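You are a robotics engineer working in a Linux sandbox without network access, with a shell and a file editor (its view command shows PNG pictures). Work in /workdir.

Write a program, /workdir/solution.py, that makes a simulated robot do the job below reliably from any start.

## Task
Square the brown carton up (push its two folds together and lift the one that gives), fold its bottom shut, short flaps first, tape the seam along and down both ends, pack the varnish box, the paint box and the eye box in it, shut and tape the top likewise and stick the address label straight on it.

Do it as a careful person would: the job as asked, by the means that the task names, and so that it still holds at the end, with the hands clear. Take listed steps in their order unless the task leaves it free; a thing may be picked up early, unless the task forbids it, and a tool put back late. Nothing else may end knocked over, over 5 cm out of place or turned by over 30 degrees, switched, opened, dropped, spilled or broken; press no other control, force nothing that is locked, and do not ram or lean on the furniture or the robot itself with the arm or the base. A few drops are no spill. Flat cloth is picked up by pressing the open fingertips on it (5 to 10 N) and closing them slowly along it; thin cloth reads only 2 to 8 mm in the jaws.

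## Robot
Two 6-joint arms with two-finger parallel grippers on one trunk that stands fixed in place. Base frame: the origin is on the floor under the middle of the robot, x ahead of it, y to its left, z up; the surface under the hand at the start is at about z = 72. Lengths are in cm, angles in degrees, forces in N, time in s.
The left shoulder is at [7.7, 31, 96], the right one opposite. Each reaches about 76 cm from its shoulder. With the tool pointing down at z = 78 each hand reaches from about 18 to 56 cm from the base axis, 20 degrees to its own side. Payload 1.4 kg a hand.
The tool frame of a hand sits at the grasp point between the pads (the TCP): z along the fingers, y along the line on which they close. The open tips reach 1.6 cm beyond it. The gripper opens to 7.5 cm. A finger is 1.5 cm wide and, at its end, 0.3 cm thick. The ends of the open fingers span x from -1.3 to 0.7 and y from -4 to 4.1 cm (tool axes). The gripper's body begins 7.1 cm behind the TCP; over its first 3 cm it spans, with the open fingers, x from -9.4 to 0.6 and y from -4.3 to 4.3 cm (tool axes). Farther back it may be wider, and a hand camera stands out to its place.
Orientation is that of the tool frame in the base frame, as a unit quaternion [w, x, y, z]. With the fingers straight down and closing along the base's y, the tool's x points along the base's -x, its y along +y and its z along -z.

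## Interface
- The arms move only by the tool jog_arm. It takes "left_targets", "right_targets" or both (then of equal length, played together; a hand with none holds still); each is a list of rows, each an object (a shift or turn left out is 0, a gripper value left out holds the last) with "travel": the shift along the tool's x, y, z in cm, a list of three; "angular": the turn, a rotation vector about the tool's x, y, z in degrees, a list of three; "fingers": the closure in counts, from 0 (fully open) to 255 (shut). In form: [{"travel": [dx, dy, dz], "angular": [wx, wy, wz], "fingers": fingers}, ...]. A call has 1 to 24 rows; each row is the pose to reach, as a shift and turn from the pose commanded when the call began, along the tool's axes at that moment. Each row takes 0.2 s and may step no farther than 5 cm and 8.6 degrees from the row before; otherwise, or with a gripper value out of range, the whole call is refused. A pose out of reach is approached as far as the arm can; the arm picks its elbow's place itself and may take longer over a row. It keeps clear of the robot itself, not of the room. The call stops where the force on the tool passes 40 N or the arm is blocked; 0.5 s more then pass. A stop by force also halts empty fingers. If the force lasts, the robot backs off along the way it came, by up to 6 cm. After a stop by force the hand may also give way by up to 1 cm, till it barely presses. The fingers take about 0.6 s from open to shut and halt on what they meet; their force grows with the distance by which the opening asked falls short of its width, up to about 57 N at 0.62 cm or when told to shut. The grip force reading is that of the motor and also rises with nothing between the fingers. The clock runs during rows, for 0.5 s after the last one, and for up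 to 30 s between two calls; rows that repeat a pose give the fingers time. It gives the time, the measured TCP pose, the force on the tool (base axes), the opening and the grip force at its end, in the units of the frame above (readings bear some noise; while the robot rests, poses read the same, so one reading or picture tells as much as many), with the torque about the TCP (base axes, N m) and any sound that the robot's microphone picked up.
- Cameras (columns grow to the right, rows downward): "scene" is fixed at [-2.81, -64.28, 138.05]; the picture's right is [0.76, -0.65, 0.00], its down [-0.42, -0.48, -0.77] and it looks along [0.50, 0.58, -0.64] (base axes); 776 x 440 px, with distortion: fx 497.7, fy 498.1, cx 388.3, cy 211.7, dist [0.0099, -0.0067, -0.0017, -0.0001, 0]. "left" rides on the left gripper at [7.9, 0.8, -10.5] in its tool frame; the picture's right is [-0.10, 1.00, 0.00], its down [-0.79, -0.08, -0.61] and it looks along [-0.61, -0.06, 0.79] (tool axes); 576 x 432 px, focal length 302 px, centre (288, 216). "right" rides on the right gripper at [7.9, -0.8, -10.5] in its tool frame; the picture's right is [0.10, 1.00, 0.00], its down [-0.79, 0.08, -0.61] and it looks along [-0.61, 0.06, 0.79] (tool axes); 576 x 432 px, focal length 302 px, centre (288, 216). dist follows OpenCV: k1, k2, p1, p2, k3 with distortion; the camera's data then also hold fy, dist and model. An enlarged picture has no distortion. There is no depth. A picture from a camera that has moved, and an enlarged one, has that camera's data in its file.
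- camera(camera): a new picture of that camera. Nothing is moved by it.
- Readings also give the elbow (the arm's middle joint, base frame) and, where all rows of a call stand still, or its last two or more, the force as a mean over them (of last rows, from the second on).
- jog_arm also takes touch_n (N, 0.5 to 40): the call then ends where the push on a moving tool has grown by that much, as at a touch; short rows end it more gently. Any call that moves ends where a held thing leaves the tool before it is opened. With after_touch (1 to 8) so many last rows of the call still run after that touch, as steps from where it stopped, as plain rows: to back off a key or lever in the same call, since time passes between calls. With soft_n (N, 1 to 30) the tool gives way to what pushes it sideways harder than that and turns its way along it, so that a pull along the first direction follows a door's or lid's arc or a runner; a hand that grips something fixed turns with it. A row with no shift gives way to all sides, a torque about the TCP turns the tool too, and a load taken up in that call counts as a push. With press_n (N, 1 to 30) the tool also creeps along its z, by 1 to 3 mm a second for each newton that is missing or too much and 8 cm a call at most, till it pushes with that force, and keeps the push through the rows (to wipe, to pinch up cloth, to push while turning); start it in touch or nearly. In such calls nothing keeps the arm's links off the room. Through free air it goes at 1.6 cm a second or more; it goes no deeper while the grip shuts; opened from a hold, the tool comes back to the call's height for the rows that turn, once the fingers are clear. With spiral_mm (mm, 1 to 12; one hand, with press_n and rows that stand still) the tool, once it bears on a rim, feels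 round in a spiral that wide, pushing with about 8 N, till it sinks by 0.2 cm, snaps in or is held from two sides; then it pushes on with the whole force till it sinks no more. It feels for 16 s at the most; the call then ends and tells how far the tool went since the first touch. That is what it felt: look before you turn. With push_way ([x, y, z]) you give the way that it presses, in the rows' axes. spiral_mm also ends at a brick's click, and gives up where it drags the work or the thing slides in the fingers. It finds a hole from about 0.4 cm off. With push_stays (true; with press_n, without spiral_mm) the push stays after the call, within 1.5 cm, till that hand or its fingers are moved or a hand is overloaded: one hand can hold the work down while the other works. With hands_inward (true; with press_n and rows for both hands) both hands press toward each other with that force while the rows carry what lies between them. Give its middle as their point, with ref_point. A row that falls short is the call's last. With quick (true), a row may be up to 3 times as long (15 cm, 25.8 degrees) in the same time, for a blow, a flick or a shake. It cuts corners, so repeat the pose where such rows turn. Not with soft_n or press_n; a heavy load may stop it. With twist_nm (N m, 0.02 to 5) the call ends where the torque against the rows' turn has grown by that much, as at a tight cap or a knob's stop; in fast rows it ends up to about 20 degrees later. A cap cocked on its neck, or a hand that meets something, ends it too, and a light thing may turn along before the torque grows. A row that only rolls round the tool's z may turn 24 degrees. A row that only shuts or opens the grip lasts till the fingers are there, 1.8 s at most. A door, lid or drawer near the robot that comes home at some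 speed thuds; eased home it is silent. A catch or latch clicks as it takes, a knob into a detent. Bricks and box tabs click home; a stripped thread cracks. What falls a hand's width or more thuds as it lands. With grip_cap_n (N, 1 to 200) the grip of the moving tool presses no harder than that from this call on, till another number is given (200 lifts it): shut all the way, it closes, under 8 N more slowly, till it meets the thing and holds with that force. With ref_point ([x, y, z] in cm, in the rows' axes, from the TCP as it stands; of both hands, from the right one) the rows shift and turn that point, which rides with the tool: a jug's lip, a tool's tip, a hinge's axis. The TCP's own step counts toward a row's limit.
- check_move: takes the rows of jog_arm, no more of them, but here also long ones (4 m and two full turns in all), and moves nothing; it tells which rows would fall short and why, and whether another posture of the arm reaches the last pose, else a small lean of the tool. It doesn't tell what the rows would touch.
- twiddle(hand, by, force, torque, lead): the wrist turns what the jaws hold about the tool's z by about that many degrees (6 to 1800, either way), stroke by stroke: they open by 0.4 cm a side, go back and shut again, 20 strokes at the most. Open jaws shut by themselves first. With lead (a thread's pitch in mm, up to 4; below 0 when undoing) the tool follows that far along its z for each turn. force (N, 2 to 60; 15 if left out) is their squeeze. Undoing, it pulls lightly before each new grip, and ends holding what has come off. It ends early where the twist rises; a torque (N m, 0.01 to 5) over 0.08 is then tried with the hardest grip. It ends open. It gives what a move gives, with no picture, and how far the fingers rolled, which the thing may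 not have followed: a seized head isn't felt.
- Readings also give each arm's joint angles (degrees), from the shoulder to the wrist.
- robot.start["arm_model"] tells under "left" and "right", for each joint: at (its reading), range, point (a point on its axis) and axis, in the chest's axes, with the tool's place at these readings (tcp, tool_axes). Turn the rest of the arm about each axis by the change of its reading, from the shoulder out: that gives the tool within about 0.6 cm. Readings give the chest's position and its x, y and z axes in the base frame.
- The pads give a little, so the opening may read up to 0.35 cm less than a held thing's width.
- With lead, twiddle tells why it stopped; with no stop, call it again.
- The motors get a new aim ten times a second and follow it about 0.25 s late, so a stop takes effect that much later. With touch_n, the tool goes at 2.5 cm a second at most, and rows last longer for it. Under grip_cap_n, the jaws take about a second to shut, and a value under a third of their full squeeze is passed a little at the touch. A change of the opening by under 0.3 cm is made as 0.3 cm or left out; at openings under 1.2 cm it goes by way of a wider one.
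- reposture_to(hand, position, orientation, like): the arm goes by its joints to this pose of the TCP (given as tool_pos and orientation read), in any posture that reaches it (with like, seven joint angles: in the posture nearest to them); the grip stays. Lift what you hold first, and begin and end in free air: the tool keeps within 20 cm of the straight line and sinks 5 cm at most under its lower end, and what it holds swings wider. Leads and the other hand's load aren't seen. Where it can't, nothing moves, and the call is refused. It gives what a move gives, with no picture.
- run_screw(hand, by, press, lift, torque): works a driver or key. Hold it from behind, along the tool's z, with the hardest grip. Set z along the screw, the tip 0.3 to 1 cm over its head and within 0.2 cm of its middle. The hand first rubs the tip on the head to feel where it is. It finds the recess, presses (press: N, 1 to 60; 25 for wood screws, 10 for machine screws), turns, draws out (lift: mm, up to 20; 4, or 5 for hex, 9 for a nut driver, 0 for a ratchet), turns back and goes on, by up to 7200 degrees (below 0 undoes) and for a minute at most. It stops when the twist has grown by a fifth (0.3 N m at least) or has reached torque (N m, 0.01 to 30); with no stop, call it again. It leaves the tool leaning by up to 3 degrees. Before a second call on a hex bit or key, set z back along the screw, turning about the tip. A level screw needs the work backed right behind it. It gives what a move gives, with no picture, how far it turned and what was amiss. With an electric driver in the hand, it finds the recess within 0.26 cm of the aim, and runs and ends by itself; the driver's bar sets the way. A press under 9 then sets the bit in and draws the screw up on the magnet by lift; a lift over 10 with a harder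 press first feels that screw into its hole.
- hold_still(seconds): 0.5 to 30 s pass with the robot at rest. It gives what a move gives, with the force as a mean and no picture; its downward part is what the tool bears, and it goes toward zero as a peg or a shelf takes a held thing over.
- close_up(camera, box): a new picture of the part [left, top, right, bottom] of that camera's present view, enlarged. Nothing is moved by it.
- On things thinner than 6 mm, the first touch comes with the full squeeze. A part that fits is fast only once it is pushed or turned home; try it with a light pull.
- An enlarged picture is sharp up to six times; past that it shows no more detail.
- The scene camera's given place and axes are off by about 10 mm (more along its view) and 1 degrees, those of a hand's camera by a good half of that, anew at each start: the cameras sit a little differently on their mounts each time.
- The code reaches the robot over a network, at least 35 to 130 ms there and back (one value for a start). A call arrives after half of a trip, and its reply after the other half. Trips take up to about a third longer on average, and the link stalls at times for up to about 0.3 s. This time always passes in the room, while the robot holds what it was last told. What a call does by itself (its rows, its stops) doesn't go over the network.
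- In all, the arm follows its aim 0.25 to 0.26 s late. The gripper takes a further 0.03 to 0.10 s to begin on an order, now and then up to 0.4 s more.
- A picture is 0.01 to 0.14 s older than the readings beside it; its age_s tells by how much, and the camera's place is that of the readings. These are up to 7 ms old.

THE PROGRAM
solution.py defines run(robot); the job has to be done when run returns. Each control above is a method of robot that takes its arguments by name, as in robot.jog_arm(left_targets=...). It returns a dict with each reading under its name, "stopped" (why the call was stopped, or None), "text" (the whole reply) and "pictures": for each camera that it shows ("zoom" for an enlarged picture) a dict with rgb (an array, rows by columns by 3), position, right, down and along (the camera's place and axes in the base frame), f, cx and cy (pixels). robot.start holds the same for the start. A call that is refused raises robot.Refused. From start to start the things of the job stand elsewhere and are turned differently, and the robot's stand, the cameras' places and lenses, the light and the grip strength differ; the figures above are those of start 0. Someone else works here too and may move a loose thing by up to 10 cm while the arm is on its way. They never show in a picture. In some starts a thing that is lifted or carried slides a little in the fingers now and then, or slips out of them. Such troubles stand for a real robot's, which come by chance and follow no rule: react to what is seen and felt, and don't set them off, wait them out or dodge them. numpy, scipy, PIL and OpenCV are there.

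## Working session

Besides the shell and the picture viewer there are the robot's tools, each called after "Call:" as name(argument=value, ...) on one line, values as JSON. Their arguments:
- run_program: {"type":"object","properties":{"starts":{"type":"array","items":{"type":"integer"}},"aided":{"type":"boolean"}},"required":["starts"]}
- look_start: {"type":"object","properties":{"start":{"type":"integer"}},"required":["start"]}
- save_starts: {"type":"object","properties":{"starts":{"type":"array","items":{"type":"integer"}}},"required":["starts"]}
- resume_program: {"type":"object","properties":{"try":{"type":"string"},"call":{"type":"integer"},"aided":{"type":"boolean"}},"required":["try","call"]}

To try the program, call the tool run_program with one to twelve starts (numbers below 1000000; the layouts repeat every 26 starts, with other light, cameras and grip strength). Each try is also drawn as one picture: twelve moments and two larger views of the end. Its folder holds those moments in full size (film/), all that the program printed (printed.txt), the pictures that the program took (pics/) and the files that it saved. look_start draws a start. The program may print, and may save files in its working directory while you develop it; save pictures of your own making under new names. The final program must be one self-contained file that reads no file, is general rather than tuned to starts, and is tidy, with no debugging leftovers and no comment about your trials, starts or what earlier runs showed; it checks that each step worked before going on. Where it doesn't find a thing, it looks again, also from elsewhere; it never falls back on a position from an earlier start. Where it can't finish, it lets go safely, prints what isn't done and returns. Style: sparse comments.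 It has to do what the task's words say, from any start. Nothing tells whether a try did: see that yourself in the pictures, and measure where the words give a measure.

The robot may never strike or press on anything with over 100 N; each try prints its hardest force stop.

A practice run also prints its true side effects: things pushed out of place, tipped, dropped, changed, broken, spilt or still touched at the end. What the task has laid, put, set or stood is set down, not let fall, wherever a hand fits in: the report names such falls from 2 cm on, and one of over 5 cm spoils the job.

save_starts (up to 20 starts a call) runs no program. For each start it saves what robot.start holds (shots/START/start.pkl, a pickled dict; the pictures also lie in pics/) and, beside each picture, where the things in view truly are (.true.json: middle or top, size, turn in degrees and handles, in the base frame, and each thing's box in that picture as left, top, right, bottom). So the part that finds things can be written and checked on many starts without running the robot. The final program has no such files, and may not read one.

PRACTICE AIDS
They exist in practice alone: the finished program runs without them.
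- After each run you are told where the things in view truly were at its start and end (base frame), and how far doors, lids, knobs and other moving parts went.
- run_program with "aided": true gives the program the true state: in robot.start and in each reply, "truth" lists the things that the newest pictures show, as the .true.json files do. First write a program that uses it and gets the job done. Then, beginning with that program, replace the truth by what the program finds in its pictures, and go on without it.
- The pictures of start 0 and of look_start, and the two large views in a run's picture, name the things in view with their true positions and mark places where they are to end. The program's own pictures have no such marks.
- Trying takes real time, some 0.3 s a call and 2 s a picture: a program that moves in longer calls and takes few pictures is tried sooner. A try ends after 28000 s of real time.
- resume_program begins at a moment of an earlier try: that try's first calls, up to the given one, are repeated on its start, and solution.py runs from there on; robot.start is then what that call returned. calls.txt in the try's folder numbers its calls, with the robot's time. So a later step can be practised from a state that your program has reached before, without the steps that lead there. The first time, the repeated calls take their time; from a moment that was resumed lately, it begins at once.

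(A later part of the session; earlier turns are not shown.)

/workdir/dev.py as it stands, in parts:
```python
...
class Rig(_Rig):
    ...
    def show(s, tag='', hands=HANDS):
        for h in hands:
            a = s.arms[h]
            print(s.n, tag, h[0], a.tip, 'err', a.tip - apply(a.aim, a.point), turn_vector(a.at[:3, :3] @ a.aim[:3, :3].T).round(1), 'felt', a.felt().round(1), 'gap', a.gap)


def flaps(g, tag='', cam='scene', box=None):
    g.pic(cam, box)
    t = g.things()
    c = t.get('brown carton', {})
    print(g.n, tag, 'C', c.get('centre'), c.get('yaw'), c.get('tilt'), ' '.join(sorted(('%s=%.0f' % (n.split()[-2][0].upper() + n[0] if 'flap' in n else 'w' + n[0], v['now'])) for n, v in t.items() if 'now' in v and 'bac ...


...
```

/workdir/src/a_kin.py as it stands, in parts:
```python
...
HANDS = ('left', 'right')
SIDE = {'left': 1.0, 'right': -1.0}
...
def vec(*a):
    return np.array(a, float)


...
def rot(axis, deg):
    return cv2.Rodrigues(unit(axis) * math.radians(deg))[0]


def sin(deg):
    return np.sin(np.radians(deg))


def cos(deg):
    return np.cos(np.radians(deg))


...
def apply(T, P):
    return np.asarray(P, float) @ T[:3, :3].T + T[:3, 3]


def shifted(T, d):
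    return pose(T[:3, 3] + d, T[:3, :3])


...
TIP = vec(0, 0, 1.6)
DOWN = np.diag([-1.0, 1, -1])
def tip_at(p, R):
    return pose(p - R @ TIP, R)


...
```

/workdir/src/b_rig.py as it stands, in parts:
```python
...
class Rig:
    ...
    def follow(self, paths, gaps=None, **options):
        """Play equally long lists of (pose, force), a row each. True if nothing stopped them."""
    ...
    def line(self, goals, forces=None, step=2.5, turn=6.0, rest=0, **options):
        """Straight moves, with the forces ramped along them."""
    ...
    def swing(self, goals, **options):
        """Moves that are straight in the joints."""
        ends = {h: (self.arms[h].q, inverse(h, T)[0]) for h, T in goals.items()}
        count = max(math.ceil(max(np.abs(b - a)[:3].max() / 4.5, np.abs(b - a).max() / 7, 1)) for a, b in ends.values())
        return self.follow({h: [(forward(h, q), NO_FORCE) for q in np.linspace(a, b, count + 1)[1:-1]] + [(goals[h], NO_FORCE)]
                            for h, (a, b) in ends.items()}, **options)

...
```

```bash
cd /workdir && ls && cat src/a_kin.py src/b_rig.py
```

```text
dev.py
exp
kin.py
lib.py
pics
runs
shots
solution.py
src
start0
tools
import math

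import cv2
import numpy as np
from scipy.optimize import least_squares
from scipy.spatial.transform import Rotation

X, Y, Z = np.eye(3)
HANDS = ('left', 'right')
SIDE = {'left': 1.0, 'right': -1.0}


class Halt(Exception):
    """A step cannot be finished."""


# ---------------------------------------------------------------- geometry

def vec(*a):
    return np.array(a, float)


def unit(v):
    return np.asarray(v, float) / np.linalg.norm(v)


def rot(axis, deg):
    return cv2.Rodrigues(unit(axis) * math.radians(deg))[0]


def sin(deg):
    return np.sin(np.radians(deg))


def cos(deg):
    return np.cos(np.radians(deg))


def wrap(deg, period=360):
    return (deg + period / 2) % period - period / 2


def heading(v):
    return math.degrees(math.atan2(v[1], v[0]))


def pose(p, R=np.eye(3)):
    T = np.eye(4)
    T[:3, :3], T[:3, 3] = R, p
    return T


def axes(z, x):
    z = unit(z)
    x = unit(x - np.dot(x, z) * z)
    return np.column_stack([x, np.cross(z, x), z])


def inv(T):
    return pose(-T[:3, :3].T @ T[:3, 3], T[:3, :3].T)


def apply(T, P):
    return np.asarray(P, float) @ T[:3, :3].T + T[:3, 3]


def shifted(T, d):
    return pose(T[:3, 3] + d, T[:3, :3])


def turn_vector(R):
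    return Rotation.from_matrix(R).as_rotvec(degrees=True)


def apart(A, B):
    c = (np.trace(A[:3, :3].T @ B[:3, :3]) - 1) / 2
    return np.linalg.norm(A[:3, 3] - B[:3, 3]), math.degrees(math.acos(min(1, max(-1, c))))


def blend(A, B, t):
    w = np.radians(turn_vector(A[:3, :3].T @ B[:3, :3]))
    return pose(A[:3, 3] + t * (B[:3, 3] - A[:3, 3]), A[:3, :3] @ cv2.Rodrigues(w * t)[0])


# -------------------------------------------------------------- kinematics

LOW = vec(-148, -88, 2, -88, 2, -118)
HIGH = vec(173, 118, 175, 88, 178, 118)
HAND0 = np.array([[0, 0, 1.0], [0, 1, 0], [-1, 0, 0]])
WRIST_TO_TCP = vec(4.4, 0, 16.63)
UPPER, FORE = 26.4, math.hypot(24.5, 6)
TIP = vec(0, 0, 1.6)
DOWN = np.diag([-1.0, 1, -1])


def tip_at(p, R):
    return pose(p - R @ TIP, R)


def chain(hand, q):
    """The TCP pose, and a point on each joint's axis with its direction."""
    s = SIDE[hand]
    R1 = rot(Z, -s * q[0])
    p1 = vec(6, 30 * s, 96)
    p2 = p1 + 2 * R1[:, 0]
    p3 = p2 + R1 @ vec(sin(q[1]), 0, cos(q[1])) * UPPER
    p4 = p3 + R1 @ rot(Y, q[1] + q[2] - 90) @ vec(24.5, 0, 6)
    R4 = R1 @ rot(Y, q[1] + q[2] + q[3] - 90)
    p5 = p4 + 7.4 * R4[:, 0]
    R = R4 @ rot(Z, s * (q[4] - 90)) @ rot(X, -s * q[5]) @ HAND0
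    ways = [-s * Z, R1[:, 1], R1[:, 1], R1[:, 1], s * R4[:, 2], -s * R[:, 2]]
    return pose(p5 + R @ WRIST_TO_TCP, R), np.array([p1, p2, p3, p4, p5, p5]), np.array(ways)


def forward(hand, q):
    return chain(hand, q)[0]


def inverse(hand, T):
    """Joint angles, and their least distance from a limit (negative: out of reach)."""
    s = SIDE[hand]
    w = T[:3, 3] - T[:3, :3] @ WRIST_TO_TCP - (6, 30 * s, 96)
    yaw = heading(w)
    M = rot(Z, -yaw) @ T[:3, :3] @ HAND0.T
    pitch, side, roll = math.atan2(-M[2, 0], M[0, 0]), math.asin(min(1, max(-1, M[1, 0]))), math.atan2(-M[1, 2], M[1, 1])
    r, h = math.hypot(w[0], w[1]) - 2 - 7.4 * math.cos(pitch), w[2] + 7.4 * math.sin(pitch)
    d = math.hypot(r, h)
    bend = math.acos(min(1, max(-1, (d * d - UPPER ** 2 - FORE ** 2) / (2 * UPPER * FORE))))
    q2 = math.degrees(math.atan2(r, h) - math.atan2(FORE * math.sin(bend), UPPER + FORE * math.cos(bend)))
    q3 = math.degrees(bend + math.atan2(6, 24.5))
    q = vec(-s * yaw, q2, q3, math.degrees(pitch) - q2 - q3 + 90, 90 + s * math.degrees(side), -s * math.degrees(roll))
    return q, min((q - LOW).min(), (HIGH - q).min(), (UPPER + FORE - 0.3 - d) * 8)


def leverage(hand, q, point):
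    """Joint torques (N m) per newton at a point given in the tool frame."""
    T, at, ways = chain(hand, q)
    return np.cross(ways, apply(T, point) - at) / 100


# ------------------------------------------------------------------ motion

STIFFNESS = np.radians(vec(80, 80, 80, 10, 10, 10))
NO_FORCE = np.zeros(3)


class Arm:
    """One arm. Its soft joints are commanded ahead by their friction and by the load they are to bear."""

    def __init__(self, hand, reading):
        self.hand = hand
        self.point = TIP
        self.weight, self.weight_at = 0.0, TIP
        self.read(reading)
        self.restart()

    def read(self, reading):
        h = self.hand
        self.at = pose(reading[h + '_tool_pos'], Rotation.from_quat(reading[h + '_orientation'], scalar_first=True).as_matrix())
        self.gap = reading[h + '_finger_gap']

    def restart(self):
        self.aim = self.sent = self.at
        self.force, self.drag = NO_FORCE, np.zeros(6)

    @property
    def q(self):
        return inverse(self.hand, self.aim)[0]

    @property
    def tip(self):
        return apply(self.at, self.point)

    def lead(self, q):
        reach = np.linalg.norm((chain(self.hand, q)[1][4] - (6, 30 * SIDE[self.hand], 0))[:2])
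        friction = vec(0.25, 0.02 * reach, 0.62, 0.5, 0.38, 0.36)
        return friction * self.drag + vec(0, 0.05, -0.2, 0, 0, 0) + leverage(self.hand, q, self.weight_at) @ Z * self.weight / STIFFNESS

    def command(self, T, force):
        q, room = inverse(self.hand, T)
        if room < -1.5:
            raise Halt(f'the {self.hand} hand cannot reach {T[:3, 3].round()}')
        self.drag = np.clip(self.drag + (q - self.q) / 0.12, -1, 1)
        self.aim, self.force = T, force
        q = np.clip(q + self.lead(q) + leverage(self.hand, q, self.point) @ force / STIFFNESS, LOW + 0.3, HIGH - 0.3)
        q[2] = max(q[2], 26)
        return q

    def felt(self):
        """The force that the work point exerts, from how far the joints are held back."""
        q = inverse(self.hand, self.at)[0]
        lag = inverse(self.hand, self.sent)[0] - q - self.lead(q)
        return np.linalg.lstsq(leverage(self.hand, q, self.point) / STIFFNESS[:, None], lag, rcond=None)[0]


class Rig:
    def __init__(self, robot):
        self.robot = robot
        self.arms = {h: Arm(h, robot.start) for h in HANDS}
        self.left, self.right = self.arms['left'], self.arms['right']

    def call(self, name, **args):
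        reply = getattr(self.robot, name)(**args)
        if 'left_tool_pos' in reply:
            for arm in self.arms.values():
                arm.read(reply)
        return reply

    def follow(self, paths, gaps=None, **options):
        """Play equally long lists of (pose, force), a row each. True if nothing stopped them."""
        rows = {h: [inverse(h, self.arms[h].sent)[0]] for h in paths}
        for steps in zip(*paths.values()):
            goal = {h: self.arms[h].command(*step) for h, step in zip(paths, steps)}
            spans = [apart(forward(h, rows[h][-1]), forward(h, goal[h])) for h in paths]
            parts = max(1, *(math.ceil(max(d / 4.3, a / 7.6)) for d, a in spans))
            for h in paths:
                rows[h] += list(np.linspace(rows[h][-1], goal[h], parts + 1)[1:])
        for first in range(1, len(next(iter(rows.values()))), 24):
            args = dict(options)
            for h in paths:
                arm, poses = self.arms[h], [forward(h, q) for q in rows[h][first:first + 24]]
                grip = {'fingers': int(round(255 * (1 - gaps[h] / 7.5)))} if gaps and h in gaps else {}
                args[h + '_targets'] = [dict(travel=D[:3, 3].tolist(), angular=turn_vector(D[:3, :3]).tolist(), **grip)
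                                        for D in (inv(arm.sent) @ T for T in poses)]
                arm.sent = poses[-1]
            if self.call('jog_arm', **args)['stopped']:
                for h in paths:
                    self.arms[h].restart()
                return False
        return True

    def line(self, goals, forces=None, step=2.5, turn=6.0, rest=0, **options):
        """Straight moves, with the forces ramped along them."""
        forces = forces or {}
        count = 1
        for h, T in goals.items():
            d, a = apart(self.arms[h].aim, T)
            count = max(count, math.ceil(max(d / step, a / turn, np.linalg.norm(forces.get(h, NO_FORCE) - self.arms[h].force) / 4)))
        ts = [(i + 1) / count for i in range(count)] + [1] * rest
        return self.follow({h: [(blend(self.arms[h].aim, T, t), self.arms[h].force * (1 - t) + forces.get(h, NO_FORCE) * t) for t in ts]
                            for h, T in goals.items()}, **options)

    def swing(self, goals, **options):
        """Moves that are straight in the joints."""
        ends = {h: (self.arms[h].q, inverse(h, T)[0]) for h, T in goals.items()}
        count = max(math.ceil(max(np.abs(b - a)[:3].max() / 4.5, np.abs(b - a).max() / 7, 1)) for a, b in ends.values())
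        return self.follow({h: [(forward(h, q), NO_FORCE) for q in np.linspace(a, b, count + 1)[1:-1]] + [(goals[h], NO_FORCE)]
                            for h, (a, b) in ends.items()}, **options)

    def grip(self, hand, gap, rows=4, **options):
        arm = self.arms[hand]
        return self.follow({hand: [(arm.aim, arm.force)] * rows}, {hand: gap}, **options)
```

```bash
cd /workdir && cat dev.py && cat exp/e1.py && cat tools/b.py tools/r.sh tools/mont.py && ls exp tools runs
```

```text
# ---- development only
import pickle, builtins
np.set_printoptions(precision=2, suppress=True, linewidth=170)


def print(*a):
    with open('out.txt', 'a') as f:
        f.write(' '.join(str(x) for x in a) + '\n')


_Rig = Rig


class Rig(_Rig):
    def __init__(s, robot):
        _Rig.__init__(s, robot)
        s.n, s.mem, s.truth = 0, {}, robot.start.get('truth')
        if STATE:
            st = pickle.loads(bytes.fromhex(STATE))
            s.n, s.mem = st['n'], st['mem']
            for h in HANDS:
                s.arms[h].__dict__.update(st['arms'][h])

    def call(s, name, **k):
        r = _Rig.call(s, name, **k)
        s.n += 1
        if r.get('truth'):
            s.truth = r['truth']
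        if r.get('stopped'):
            print('STOP', s.n, r['stopped'][:110])
        s.last = r
        if name != 'jog_arm':
            s.note()
        return r

    def follow(s, *a, **k):
        ok = _Rig.follow(s, *a, **k)
        s.note()
        return ok

    def note(s):
        r = {k: v for k, v in s.last.items() if k != 'pictures'}
        pics = {c: {k: v for k, v in p.items() if k != 'rgb'} for c, p in s.last.get('pictures', {}).items()}
        with open('log.pkl', 'ab') as f:
            pickle.dump(dict(n=s.n, arms={h: a.__dict__ for h, a in s.arms.items()}, mem=s.mem, r=r, pics=pics), f)

    def pic(s, cam, box=None):
        r = s.call('camera', camera=cam) if box is None else s.call('close_up', camera=cam, box=[float(b) for b in box])
        return r['pictures'][cam if box is None else 'zoom']

    def things(s):
        return {t['name'].replace('brown carton ', ''): t for t in s.truth or []}

    def show(s, tag='', hands=HANDS):
        for h in hands:
            a = s.arms[h]
            print(s.n, tag, h[0], a.tip, 'err', a.tip - apply(a.aim, a.point), turn_vector(a.at[:3, :3] @ a.aim[:3, :3].T).round(1), 'felt', a.felt().round(1), 'gap', a.gap)


def flaps(g, tag='', cam='scene', box=None):
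    g.pic(cam, box)
    t = g.things()
    c = t.get('brown carton', {})
    print(g.n, tag, 'C', c.get('centre'), c.get('yaw'), c.get('tilt'), ' '.join(sorted(('%s=%.0f' % (n.split()[-2][0].upper() + n[0] if 'flap' in n else 'w' + n[0], v['now'])) for n, v in t.items() if 'now' in v and 'back wall' not in n)))


def cam_mount(h):
    s = SIDE[h]
    along = unit([-0.61, -0.06 * s, 0.79])
    return pose(vec(7.9, 0.8 * s, -10.5), axes(along, vec(-0.10 * s, 1, 0)))


def eye_pose(h, eye, target):
    best = None
    R0 = axes(vec(*target) - eye, vec(0.01, 1, 0.02))
    for a in range(0, 360, 10):
        T = pose(eye, R0 @ rot(Z, a)) @ inv(cam_mount(h))
        q, room = inverse(h, T)
        score = min(room, 25) - abs(q[5]) / 20
        if best is None or score > best[0]:
            best = score, T
    return best[1]


def zoom_at(g, cam, P, half):
    p = g.pic(cam)
    d = np.asarray(P, float) - p['position']
    u, v = p['cx'] + p['f'] * (d @ p['right']) / (d @ p['along']), p['cy'] + p['f'] * (d @ p['down']) / (d @ p['along'])
    H, W = p['rgb'].shape[:2]
    hv = half * H / W
    u, v = np.clip(u, half, W - half), np.clip(v, hv, H - hv)
    return g.pic(cam, [u - half, v - hv, u + half, v + hv])


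def guarded(f):
    def run(robot):
        try:
            f(Rig(robot))
        except Halt as e:
            print('HALT', e)
    return run
def hold_pose(C, hd, h, pitch, out):
    s = SIDE[h]
    R = rot(Z, hd) @ rot(Y, pitch - 90) @ rot(X, -s * (40 if s > 0 else 48)) @ DOWN @ rot(Z, 0 if s > 0 else 90)
    return tip_at(C + rot(Z, hd) @ Y * s * (11.1 + out), R)


def quarter(g, C, hd, lx, lz, bias):
    n = rot(Z, hd) @ Y
    def A(a, out, up=0):
        mid = vec(C[0], C[1], 72 + up + lz * cos(a) + lx * sin(a))
        off = rot(Z, hd) @ rot(Y, a) @ bias / 2
        return {h: hold_pose(mid - SIDE[h] * off, hd, h, 14 + a if h == 'right' else 60 + a / 3, out) for h in HANDS}
    g.swing({h: hold_pose(vec(C[0], C[1], 72 + 2 * lz + 6), hd, h, 60, 5) for h in HANDS}, gaps=dict(left=0, right=7.5))
    g.line(A(0, 2.5), rest=1); g.show('by')
    g.line(A(0, -1.0), step=1, rest=1); g.show('touch'); flaps(g)
    d = {h: n * (n @ (g.arms[h].tip - apply(A(0, 0)[h], TIP))) for h in HANDS}
    B = lambda a, up: {h: shifted(T, d[h]) for h, T in A(a, 0, up).items()}
    F = {h: -SIDE[h] * n * 9 + 0.6 * Z for h in HANDS}
    g.line(B(0, 0), F, rest=1); g.show('hold'); flaps(g)
    g.line(B(0, 2.5), F, step=1, rest=1); g.show('lift'); flaps(g)
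    for a0 in (0, 45):
        P = [B(a, 2.5) for a in np.arange(a0 + 3, a0 + 46, 3)]
        g.follow({h: [(p[h], F[h]) for p in P] for h in HANDS}); flaps(g, a0 + 45); g.show()
    g.line(B(90, -0.7), F, step=1, rest=1); flaps(g)
    g.line(B(90, -0.3), rest=1)
    g.line(A(90, 2.5), step=1); flaps(g)
    g.line({h: hold_pose(vec(C[0], C[1], 98), hd, h, 70, 7) for h in HANDS})


@guarded
def run(g):
    quarter(g, vec(38, -21.1), 1, 12.6, 7.8, 1.3 * Z)
    flaps(g)
import sys,pickle,glob
# usage: b.py exp.py [try call]
st=''
if len(sys.argv)>2:
    d=glob.glob(f'/workdir/runs/{sys.argv[2]}*')[0]
    f=open(d+'/log.pkl','rb');best=None
    while True:
        try: e=pickle.load(f)
        except EOFError: break
        if e['n']==int(sys.argv[3]): best=e
    arms=best['arms'] if 'arms' in best else {h:dict(aim=T,sent=T) for h,T in best['cmd'].items()}
    st=pickle.dumps(dict(arms=arms,n=best['n'],mem=best['mem'])).hex()
src=''.join(open(f).read() for f in sorted(glob.glob('/workdir/src/*.py')))+f"\nSTATE='{st}'\n"+open('/workdir/dev.py').read()
for p in sys.argv[1].split(','): src+='\n'+open('/workdir/'+p).read()
open('/workdir/solution.py','w').write(src)
compile(src,'s','exec')
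#!/bin/bash
# r.sh [sed-range] [cols] [scale]: show the newest try
cd /workdir; D=$(ls -d runs/* | tail -1); echo $D; cat $D/out.txt 2>/dev/null | cut -c1-220
[ -n "$1" ] && python3 tools/mont.py /tmp/m.png ${2:-3} ${3:-0.6} $(ls $D/pics/*.png | grep -v /000_ | sed -n "$1")
import sys
from PIL import Image, ImageDraw
# usage: mont.py out cols scale files...
out,cols,sc=sys.argv[1],int(sys.argv[2]),float(sys.argv[3]); fs=sys.argv[4:]
ims=[Image.open(f).convert('RGB') for f in fs]
ims=[i.resize((int(i.width*sc),int(i.height*sc)),Image.LANCZOS) for i in ims]
w=max(i.width for i in ims);h=max(i.height for i in ims)
W=Image.new('RGB',(w*cols,h*((len(ims)+cols-1)//cols)))
for k,i in enumerate(ims):
    d=ImageDraw.Draw(i); d.rectangle([0,0,110,12],fill=(0,0,0)); d.text((2,0),fs[k].split('/')[-1][:-4],fill=(255,255,0))
    W.paste(i,((k%cols)*w,(k//cols)*h))
W.save(out)
exp:
e1.py

runs:
003_start25
004_start25
005_start25
006_start25
007_start25
008_start25
009_start25
010_start9
011_start9
012_start25
013_start25
014_start25
015_start25
016_start25
017_start25
018_start25
019_start25
020_start25
021_start25
022_start25
023_start25
024_start25
025_start25
025_start4
025_start8
026_start25

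tools:
b.py
mont.py
r.sh
reach.py
vt.py
```

View /workdir/start0/pics/000_scene.png

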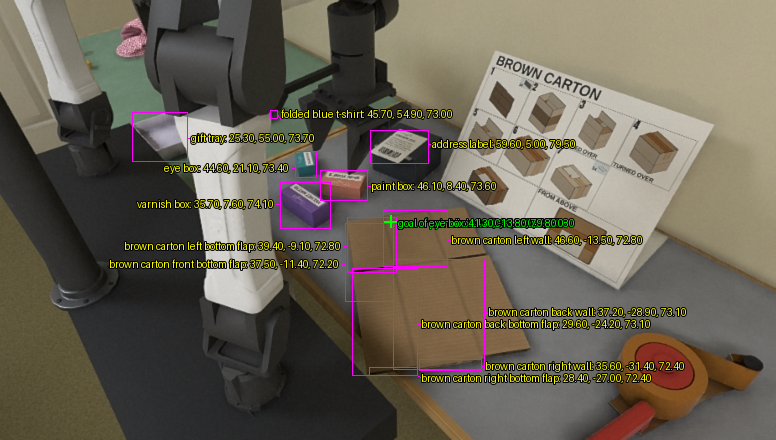

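```bash
cd /workdir && cat runs/026_start25/out.txt | cut -c1-200; ls runs/026_start25 runs/026_start25/pics; cat shots/0/pics/*scene*.true.json | head -c 5000; cat tools/vt.py tools/reach.py
```

```text
52 by l [37.61 -7.33 79.04] err [-0.15  0.17 -0.11] [ 0.2 -0.  -0. ] felt [ 0.  -0.3 -0.4] gap 0.0
52 by r [ 38.06 -34.46  80.37] err [-0.17  0.24 -0.08] [-0.5 -0.   0.2] felt [-1.7 -0.7  0.7] gap 7.49
53 touch l [ 38.24 -10.04  78.64] err [ 0.41  0.96 -0.51] [1.6 0.2 1.2] felt [ 0.  -2.4 -0.9] gap 0.0
53 touch r [ 38.42 -31.74  80.55] err [ 0.25 -0.54  0.1 ] [-0.7 -0.7 -0.6] felt [ 1.2  2.6 -0.3] gap 7.49
54  C [38.4, -20.0, 72.2] -88.0 0 Bb=0 Bf=0 Bl=1 Br=-0 Tb=0 Tr=-0 wl=92 wr=92
55 hold l [ 38.02 -10.24  79.36] err [ 0.21 -0.19  0.21] [-0.4 -0.9  0.5] felt [-1.  -7.8  1.5] gap 0.0
55 hold r [ 38.28 -31.58  80.21] err [ 0.09  0.16 -0.24] [-0.3  0.2  0.8] felt [4.4 7.9 1.9] gap 7.49
56  C [38.2, -20.0, 72.4] -87.0 1 Bb=0 Bf=0 Bl=1 Br=-0 Tb=0 Tr=-0 wl=93 wr=93
57 lift l [ 38.   -10.09  81.47] err [ 0.19 -0.04 -0.18] [-0.  -0.4  0.5] felt [-1.1 -7.1  2.4] gap 0.0
57 lift r [ 38.16 -31.44  82.65] err [-0.02  0.3  -0.3 ] [-0.6 -0.6  0.3] felt [-6.3  6.6  0.2] gap 7.49
58  C [38.2, -19.9, 74.7] -87.0 1 Bb=0 Bf=0 Bl=1 Br=-0 Tb=0 Tr=-0 wl=92 wr=92
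60 45 C [36.5, -21.7, 78.4] -94.0 36 Bb=0 Bf=1 Bl=1 Br=0 Tb=0 Tl=1 Tr=-0 wl=129 wr=129
60  l [ 37.36 -13.55  91.79] err [ 0.01 -3.49  3.33] [-8.  -3.6 -2.8] felt [-0.6 -0.8  0.5] gap 0.0
60  r [ 38.05 -29.88  90.45] err [-0.59  1.85  1.06] [4.8 2.3 0.9] felt [-0.2  1.8 -0. ] gap 7.49
62 90 C [37.4, -22.6, 72.5] -101.0 4 Bb=0 Bf=1 Bl=1 Br=0 Tb=5 Tr=-0 wl=85 wr=85
62  l [ 37.18 -13.51  90.17] err [ 0.02 -3.44  3.07] [-8.3 -3.7 -2.9] felt [-0.3 -0.1  0.1] gap 0.0
62  r [ 39.63 -29.71  89.2 ] err [0.79 2.02 2.1 ] [ 4.9 -1.1 -0.9] felt [-0.4  2.2 -2.9] gap 7.45
64  C [37.4, -22.6, 72.6] -101.0 5 Bb=0 Bf=1 Bl=1 Br=0 Tb=7 Tr=0 wl=86 wr=86
67  C [34.6, -19.9, 72.8] -90.0 4 Bb=0 Bf=1 Bl=1 Br=0 Tb=3 Tr=-1 wl=49 wr=49
HALT the right hand cannot reach [ 38. -39.  95.]
runs/026_start25:
calls.txt
film
film.png
log.pkl
out.txt
pics
printed.txt
solution.py

runs/026_start25/pics:
067_scene.json
067_scene.png
069_scene.json
069_scene.png
071_scene.json
071_scene.png
073_scene.json
073_scene.png
075_scene.json
075_scene.png
077_scene.json
077_scene.png
080_scene.json
080_scene.png
{"time_s": 0.0, "things": [{"name": "brown carton", "centre": [45.1, -16.1, 72.2], "size": [21.0, 10.1, 0.4], "yaw": -122.0, "tilt": 0, "foot_top_z": [72.0, 72.3]}, {"name": "varnish box", "centre": [35.7, 7.6, 74.1], "size": [10.5, 4.3, 4.3], "yaw": 95.0, "tilt": 0, "foot_top_z": [72.0, 76.3], "box": [280, 182, 330, 228]}, {"name": "brown carton inside", "top": [41.3, -13.8, 79.8], "size": [19.8, 13.8], "yaw": -122.0}, {"name": "paint box", "centre": [46.1, 8.4, 73.6], "size": [9.0, 5.0, 3.2], "yaw": 126.0, "tilt": 0, "foot_top_z": [72.0, 75.2], "box": [320, 170, 367, 200]}, {"name": "eye box", "centre": [44.6, 21.1, 73.4], "size": [6.2, 4.0, 2.8], "yaw": 63.0, "tilt": 0, "foot_top_z": [72.0, 74.8], "box": [295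, 151, 316, 177]}, {"name": "address label", "centre": [59.6, 5.0, 79.5], "size": [7.6, 11.4, 0.0], "yaw": -77.0, "tilt": 0, "foot_top_z": [79.4, 79.6], "box": [370, 130, 428, 163]}, {"name": "brown carton back bottom flap", "centre": [29.6, -24.2, 73.1], "handles": [[25.3, -25.6, 73.1]], "moves": "turns", "axis": [-0.52, -0.85, 0.0], "pivot": [32.9, -26.2, 73.1], "now": 0.0, "shut_open": [90.0, 0.0], "box": [352, 268, 417, 375]}, {"name": "brown carton front bottom flap", "centre": [37.5, -11.4, 72.2], "handles": [[36.7, -7.0, 72.2]], "moves": "turns", "axis": [0.52, 0.85, 0.0], "pivot": [40.7, -13.4, 72.2], "now": 0.0, "shut_open": [90.0, 0.0], "box": [345, 223, 393, 301]}, {"name": "brown carton left bottom flap", "centre": [39.4, -9.1, 72.8], "handles": [[35.6, -9.6, 72.9]], "moves": "turns", "axis": [-0.52, -0.85, 0.03], "pivot": [42.7, -11.1, 72.8], "now": 0.0, "shut_open": [90.0, 0.0], "box": [347, 217, 396, 272]}, {"name": "gift tray", "centre": [25.3, 55.0, 73.7], "size": [17.0, 11.0, 3.5], "yaw": -90.0, "tilt": 0, "foot_top_z": [72.0, 75.5], "box": [132, 112, 187, 161]}, {"name": "brown carton right bottom flap", "centre": [28.4, -27.0, 72.4], "handles": [[27.1, -23.4, 72.4]], "moves": "turns", "axis": [0.52, 0.85, -0.03], "pivot": [31.7, -29.0, 72.4], "now": -0.0, "shut_open": [90.0, 0.0], "box": [369, 367, 417, 375]}, {"name": "brown carton back wall", "centre": [37.2, -28.9, 73.1], "moves": "turns", "axis": [-0.85, 0.52, 0.0], "pivot": [31.7, -37.8, 72.9], "now": 178.0, "shut_open": [90.0, 0.0], "box": [393, 259, 484, 369]}, {"name": "brown carton left wall", "centre": [46.6, -13.5, 72.8], "moves": "turns", "axis": [-0.85, 0.52, 0.0], "pivot": [42.7, -19.9, 72.9], "now": 2.0, "shut_open": [90.0, 0.0], "box": [383, 210, 447, 266]}, {"name": "brown carton right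 wall", "centre": [35.6, -31.4, 72.4], "moves": "turns", "axis": [-0.85, 0.52, 0.0], "pivot": [39.6, -25.0, 72.3], "now": 2.0, "shut_open": [90.0, 0.0], "box": [419, 359, 481, 370]}, {"name": "folded yellow t-shirt", "centre": [46.5, 54.5, 75.0], "size": [16.3, 17.8, 2.0], "yaw": -89.0, "tilt": 0, "foot_top_z": [73.8, 76.2]}, {"name": "folded blue t-shirt", "centre": [45.7, 54.9, 73.0], "size": [16.3, 17.8, 2.0], "yaw": -91.0, "tilt": 0, "foot_top_z": [71.8, 74.2], "box": [270, 110, 277, 118]}]}import json,glob,pickle,sys,numpy as np,cv2
sys.path.insert(0,'/workdir')
from kin import *
np.set_printoptions(precision=2,suppress=True,linewidth=160)
def loadpic(f):
    f=glob.glob(f)[0]
    p={k:(np.array(v) if isinstance(v,list) else v) for k,v in json.load(open(f[:-4]+'.json')).items()}
    p['rgb']=cv2.imread(f)[:,:,::-1].copy(); return p
def proj(p,P):
    d=np.asarray(P,float)-p['position'];z=d@p['along']
    x,y=(d@p['right'])/z,(d@p['down'])/z
    if 'dist' in p:
        k1,k2,p1,p2,k3=p['dist'];r=x*x+y*y;s=1+k1*r+k2*r*r+k3*r**3
        x,y=x*s+2*p1*x*y+p2*(r+2*x*x),y*s+p1*(r+2*y*y)+2*p2*x*y
    return np.stack([p['cx']+p['f']*x,p['cy']+p.get('fy',p['f'])*y],-1)
def ortho(p,O,U,V,w,h,k=20):
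    a,b=np.meshgrid((np.arange(int(w*k))/k-w/2),-(np.arange(int(h*k))/k-h/2))
    P=np.asarray(O)+a[...,None]*U+b[...,None]*V
    m=proj(p,P).astype(np.float32)
    im=cv2.remap(p['rgb'],m[...,0],m[...,1],cv2.INTER_LINEAR)
    return im
def grid(im,w,h,k,step=2):
    im=im.copy()
    for a in range(-int(w/2)//step*step+step,int(w/2)+1,step):
        for b in range(-int(h/2)//step*step+step,int(h/2)+1,step):
            cv2.circle(im,(int((a+w/2)*k),int((h/2-b)*k)),2 if a%10==0 or b%10==0 else 1,(0,255,255) if a and b else (0,255,0),-1)
    return im
def save(f,im): cv2.imwrite(f,im[:,:,::-1])
def log(t):
    f=open(glob.glob(f'/workdir/runs/{t}*')[0]+'/log.pkl','rb');L=[]
    while True:
        try: L.append(pickle.load(f))
        except EOFError: return L
import sys,math; sys.path.insert(0,'tools')
from vt import *
def inv(s,p,R):
    w=p-R@vec(4.4,0,16.63)-vec(6,30*s,96)
    yaw=math.atan2(w[1],w[0]);c,n=math.cos(yaw),math.sin(yaw)
    M=np.array([[c,n,0],[-n,c,0],[0,0,1]])@R@HAND0.T
    side=math.asin(max(-1,min(1,M[1,0])));pitch=math.atan2(-M[2,0],M[0,0]);roll=math.atan2(-M[1,2],M[1,1])
    r,h=math.hypot(w[0],w[1])-2-7.4*math.cos(pitch),w[2]+7.4*math.sin(pitch)
    d,fore=math.hypot(r,h),math.hypot(24.5,6)
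    bend=math.acos(max(-1,min(1,(d*d-26.4**2-fore**2)/(2*26.4*fore))))
    q2=math.degrees(math.atan2(r,h)-math.atan2(fore*math.sin(bend),26.4+fore*math.cos(bend)))
    q3=math.degrees(bend+math.atan2(6,24.5))
    q=vec(-s*math.degrees(yaw),q2,q3,math.degrees(pitch)-q2-q3+90,90+s*math.degrees(side),-s*math.degrees(roll))
    return q,min((q-LOW).min(),(HIGH-q).min(),(26.4+fore-.3-d)*8)
def grasp(kind,ga,ug):
    c,s=math.cos(math.radians(ga)),math.sin(math.radians(ga))
    z=vec(s,0,-c); x=vec(c,0,s)*(1 if kind=='A' else -1)
    return pose(vec(ug,-1.7,0),axes(z,x))
def gun(P,t,phi):
    c,s=math.cos(math.radians(phi)),math.sin(math.radians(phi))
    u=-(t*c+Z*s); v=-(t*s-Z*c); R=np.column_stack([u,v,np.cross(u,v)])
    return pose(P-R@vec(14.1,-5,0),R)
def path(C,yaw,top):
    t=vec(math.cos(math.radians(yaw)),math.sin(math.radians(yaw)),0)
    return [gun(vec(*C,top+dz)+t*a,t,phi) for a,dz,phi in [(-11.75,-6,112),(-11.75,1,108),(0,1.25,70),(11.75,1,38),(11.75,-6,38),(12.5,-6,60)]]
if __name__=='__main__':
  for kind in 'AB':
    res=[]
    for yaw in range(-180,180,15):
        best=(-99,)
        for cx in (38,44):
          for cy in (-35,-25,-15,-5):
            Ps=path((cx,cy),yaw,82.1)+path((cx,cy),yaw,89.6)
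            for ga in (-20,0,15,30,45):
              for ug in (-5,-11):
                H=grasp(kind,ga,ug); m=99
                for G in Ps:
                    T=G@H; m=min(m,inv(-1,T[:3,3],T[:3,:3])[1])
                    if m<best[0]: break
                if m>best[0]: best=(round(m,1),cx,cy,ga,ug)
        print(kind,yaw,best)
```

```bash
cd /workdir && cat > exp/e1.py <<'E'
def hold_pose(C, hd, h, pitch, out):
    s = SIDE[h]
    R = rot(Z, hd) @ rot(Y, pitch - 90) @ rot(X, -s * (40 if s > 0 else 48)) @ DOWN @ rot(Z, 0 if s > 0 else 90)
    return tip_at(C + rot(Z, hd) @ Y * s * (11.1 + out), R)


def quarter(g, C, hd, lx, lz, bias, f):
    n = rot(Z, hd) @ Y
    def A(a, out, up=0):
        mid = vec(C[0], C[1], 72 + up + lz * cos(a) + lx * sin(a))
        off = rot(Z, hd) @ rot(Y, a) @ bias / 2
        return {h: hold_pose(mid - SIDE[h] * off, hd, h, 14 + a if h == 'right' else 60 + a / 3, out) for h in HANDS}
    g.swing({h: hold_pose(vec(C[0], C[1], 72 + 2 * lz + 6), hd, h, 60, 5) for h in HANDS}, gaps=dict(left=0, right=7.5))
    g.line(A(0, 2.5), rest=1); g.show('by')
    g.line(A(0, -1.0), step=1, rest=1); g.show('touch'); flaps(g)
    d = {h: n * (n @ (g.arms[h].tip - apply(A(0, 0)[h], TIP))) for h in HANDS}
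    B = lambda a, up: {h: shifted(T, d[h]) for h, T in A(a, 0, up).items()}
    F = {h: -SIDE[h] * n * f + 0.6 * Z for h in HANDS}
    g.line(B(0, 0), F, rest=1); g.show('hold'); flaps(g)
    g.line(B(0, 3), F, step=1, rest=1); g.show('lift'); flaps(g)
    for a0 in range(0, 90, 15):
        P = [B(a, 3) for a in np.arange(a0 + 3, a0 + 16, 3)]
        g.follow({h: [(p[h], F[h]) for p in P] for h in HANDS}); flaps(g, a0 + 15); g.show()
    g.line(B(90, -0.7), F, step=1, rest=1); flaps(g)
    g.line(B(90, -0.3), rest=1)
    g.line(A(90, 3.5), step=1); flaps(g)


@guarded
def run(g):
    quarter(g, vec(38, -21.1), 1, 12.6, 7.8, 0 * Z, 5.5)
    flaps(g)
E
python3 tools/b.py exp/e1.py 022 50
```

```text
(no output)
```

Call:
resume_program(try="022", call=50, aided=true)

```text
refused: try: one of 017_start25, 018_start25, 019_start25, 020_start25, 021_start25, 022_start25, 023_start25, 024_start25, 025_start25, 025_start4, 025_start8, 026_start25
```

```bash
cd /workdir && tools/r.sh 1,12p 4 0.5
```

```text
runs/026_start25
52 by l [37.61 -7.33 79.04] err [-0.15  0.17 -0.11] [ 0.2 -0.  -0. ] felt [ 0.  -0.3 -0.4] gap 0.0
52 by r [ 38.06 -34.46  80.37] err [-0.17  0.24 -0.08] [-0.5 -0.   0.2] felt [-1.7 -0.7  0.7] gap 7.49
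53 touch l [ 38.24 -10.04  78.64] err [ 0.41  0.96 -0.51] [1.6 0.2 1.2] felt [ 0.  -2.4 -0.9] gap 0.0
53 touch r [ 38.42 -31.74  80.55] err [ 0.25 -0.54  0.1 ] [-0.7 -0.7 -0.6] felt [ 1.2  2.6 -0.3] gap 7.49
54  C [38.4, -20.0, 72.2] -88.0 0 Bb=0 Bf=0 Bl=1 Br=-0 Tb=0 Tr=-0 wl=92 wr=92
55 hold l [ 38.02 -10.24  79.36] err [ 0.21 -0.19  0.21] [-0.4 -0.9  0.5] felt [-1.  -7.8  1.5] gap 0.0
55 hold r [ 38.28 -31.58  80.21] err [ 0.09  0.16 -0.24] [-0.3  0.2  0.8] felt [4.4 7.9 1.9] gap 7.49
56  C [38.2, -20.0, 72.4] -87.0 1 Bb=0 Bf=0 Bl=1 Br=-0 Tb=0 Tr=-0 wl=93 wr=93
57 lift l [ 38.   -10.09  81.47] err [ 0.19 -0.04 -0.18] [-0.  -0.4  0.5] felt [-1.1 -7.1  2.4] gap 0.0
57 lift r [ 38.16 -31.44  82.65] err [-0.02  0.3  -0.3 ] [-0.6 -0.6  0.3] felt [-6.3  6.6  0.2] gap 7.49
58  C [38.2, -19.9, 74.7] -87.0 1 Bb=0 Bf=0 Bl=1 Br=-0 Tb=0 Tr=-0 wl=92 wr=92
60 45 C [36.5, -21.7, 78.4] -94.0 36 Bb=0 Bf=1 Bl=1 Br=0 Tb=0 Tl=1 Tr=-0 wl=129 wr=129
60  l [ 37.36 -13.55  91.79] err [ 0.01 -3.49  3.33] [-8.  -3.6 -2.8] felt [-0.6 -0.8  0.5] gap 0.0
60  r [ 38.05 -29.88  90.45] err [-0.59  1.85  1.06] [4.8 2.3 0.9] felt [-0.2  1.8 -0. ] gap 7.49
62 90 C [37.4, -22.6, 72.5] -101.0 4 Bb=0 Bf=1 Bl=1 Br=0 Tb=5 Tr=-0 wl=85 wr=85
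62  l [ 37.18 -13.51  90.17] err [ 0.02 -3.44  3.07] [-8.3 -3.7 -2.9] felt [-0.3 -0.1  0.1] gap 0.0
62  r [ 39.63 -29.71  89.2 ] err [0.79 2.02 2.1 ] [ 4.9 -1.1 -0.9] felt [-0.4  2.2 -2.9] gap 7.45
64  C [37.4, -22.6, 72.6] -101.0 5 Bb=0 Bf=1 Bl=1 Br=0 Tb=7 Tr=0 wl=86 wr=86
67  C [34.6, -19.9, 72.8] -90.0 4 Bb=0 Bf=1 Bl=1 Br=0 Tb=3 Tr=-1 wl=49 wr=49
HALT the right hand cannot reach [ 38. -39.  95.]
```

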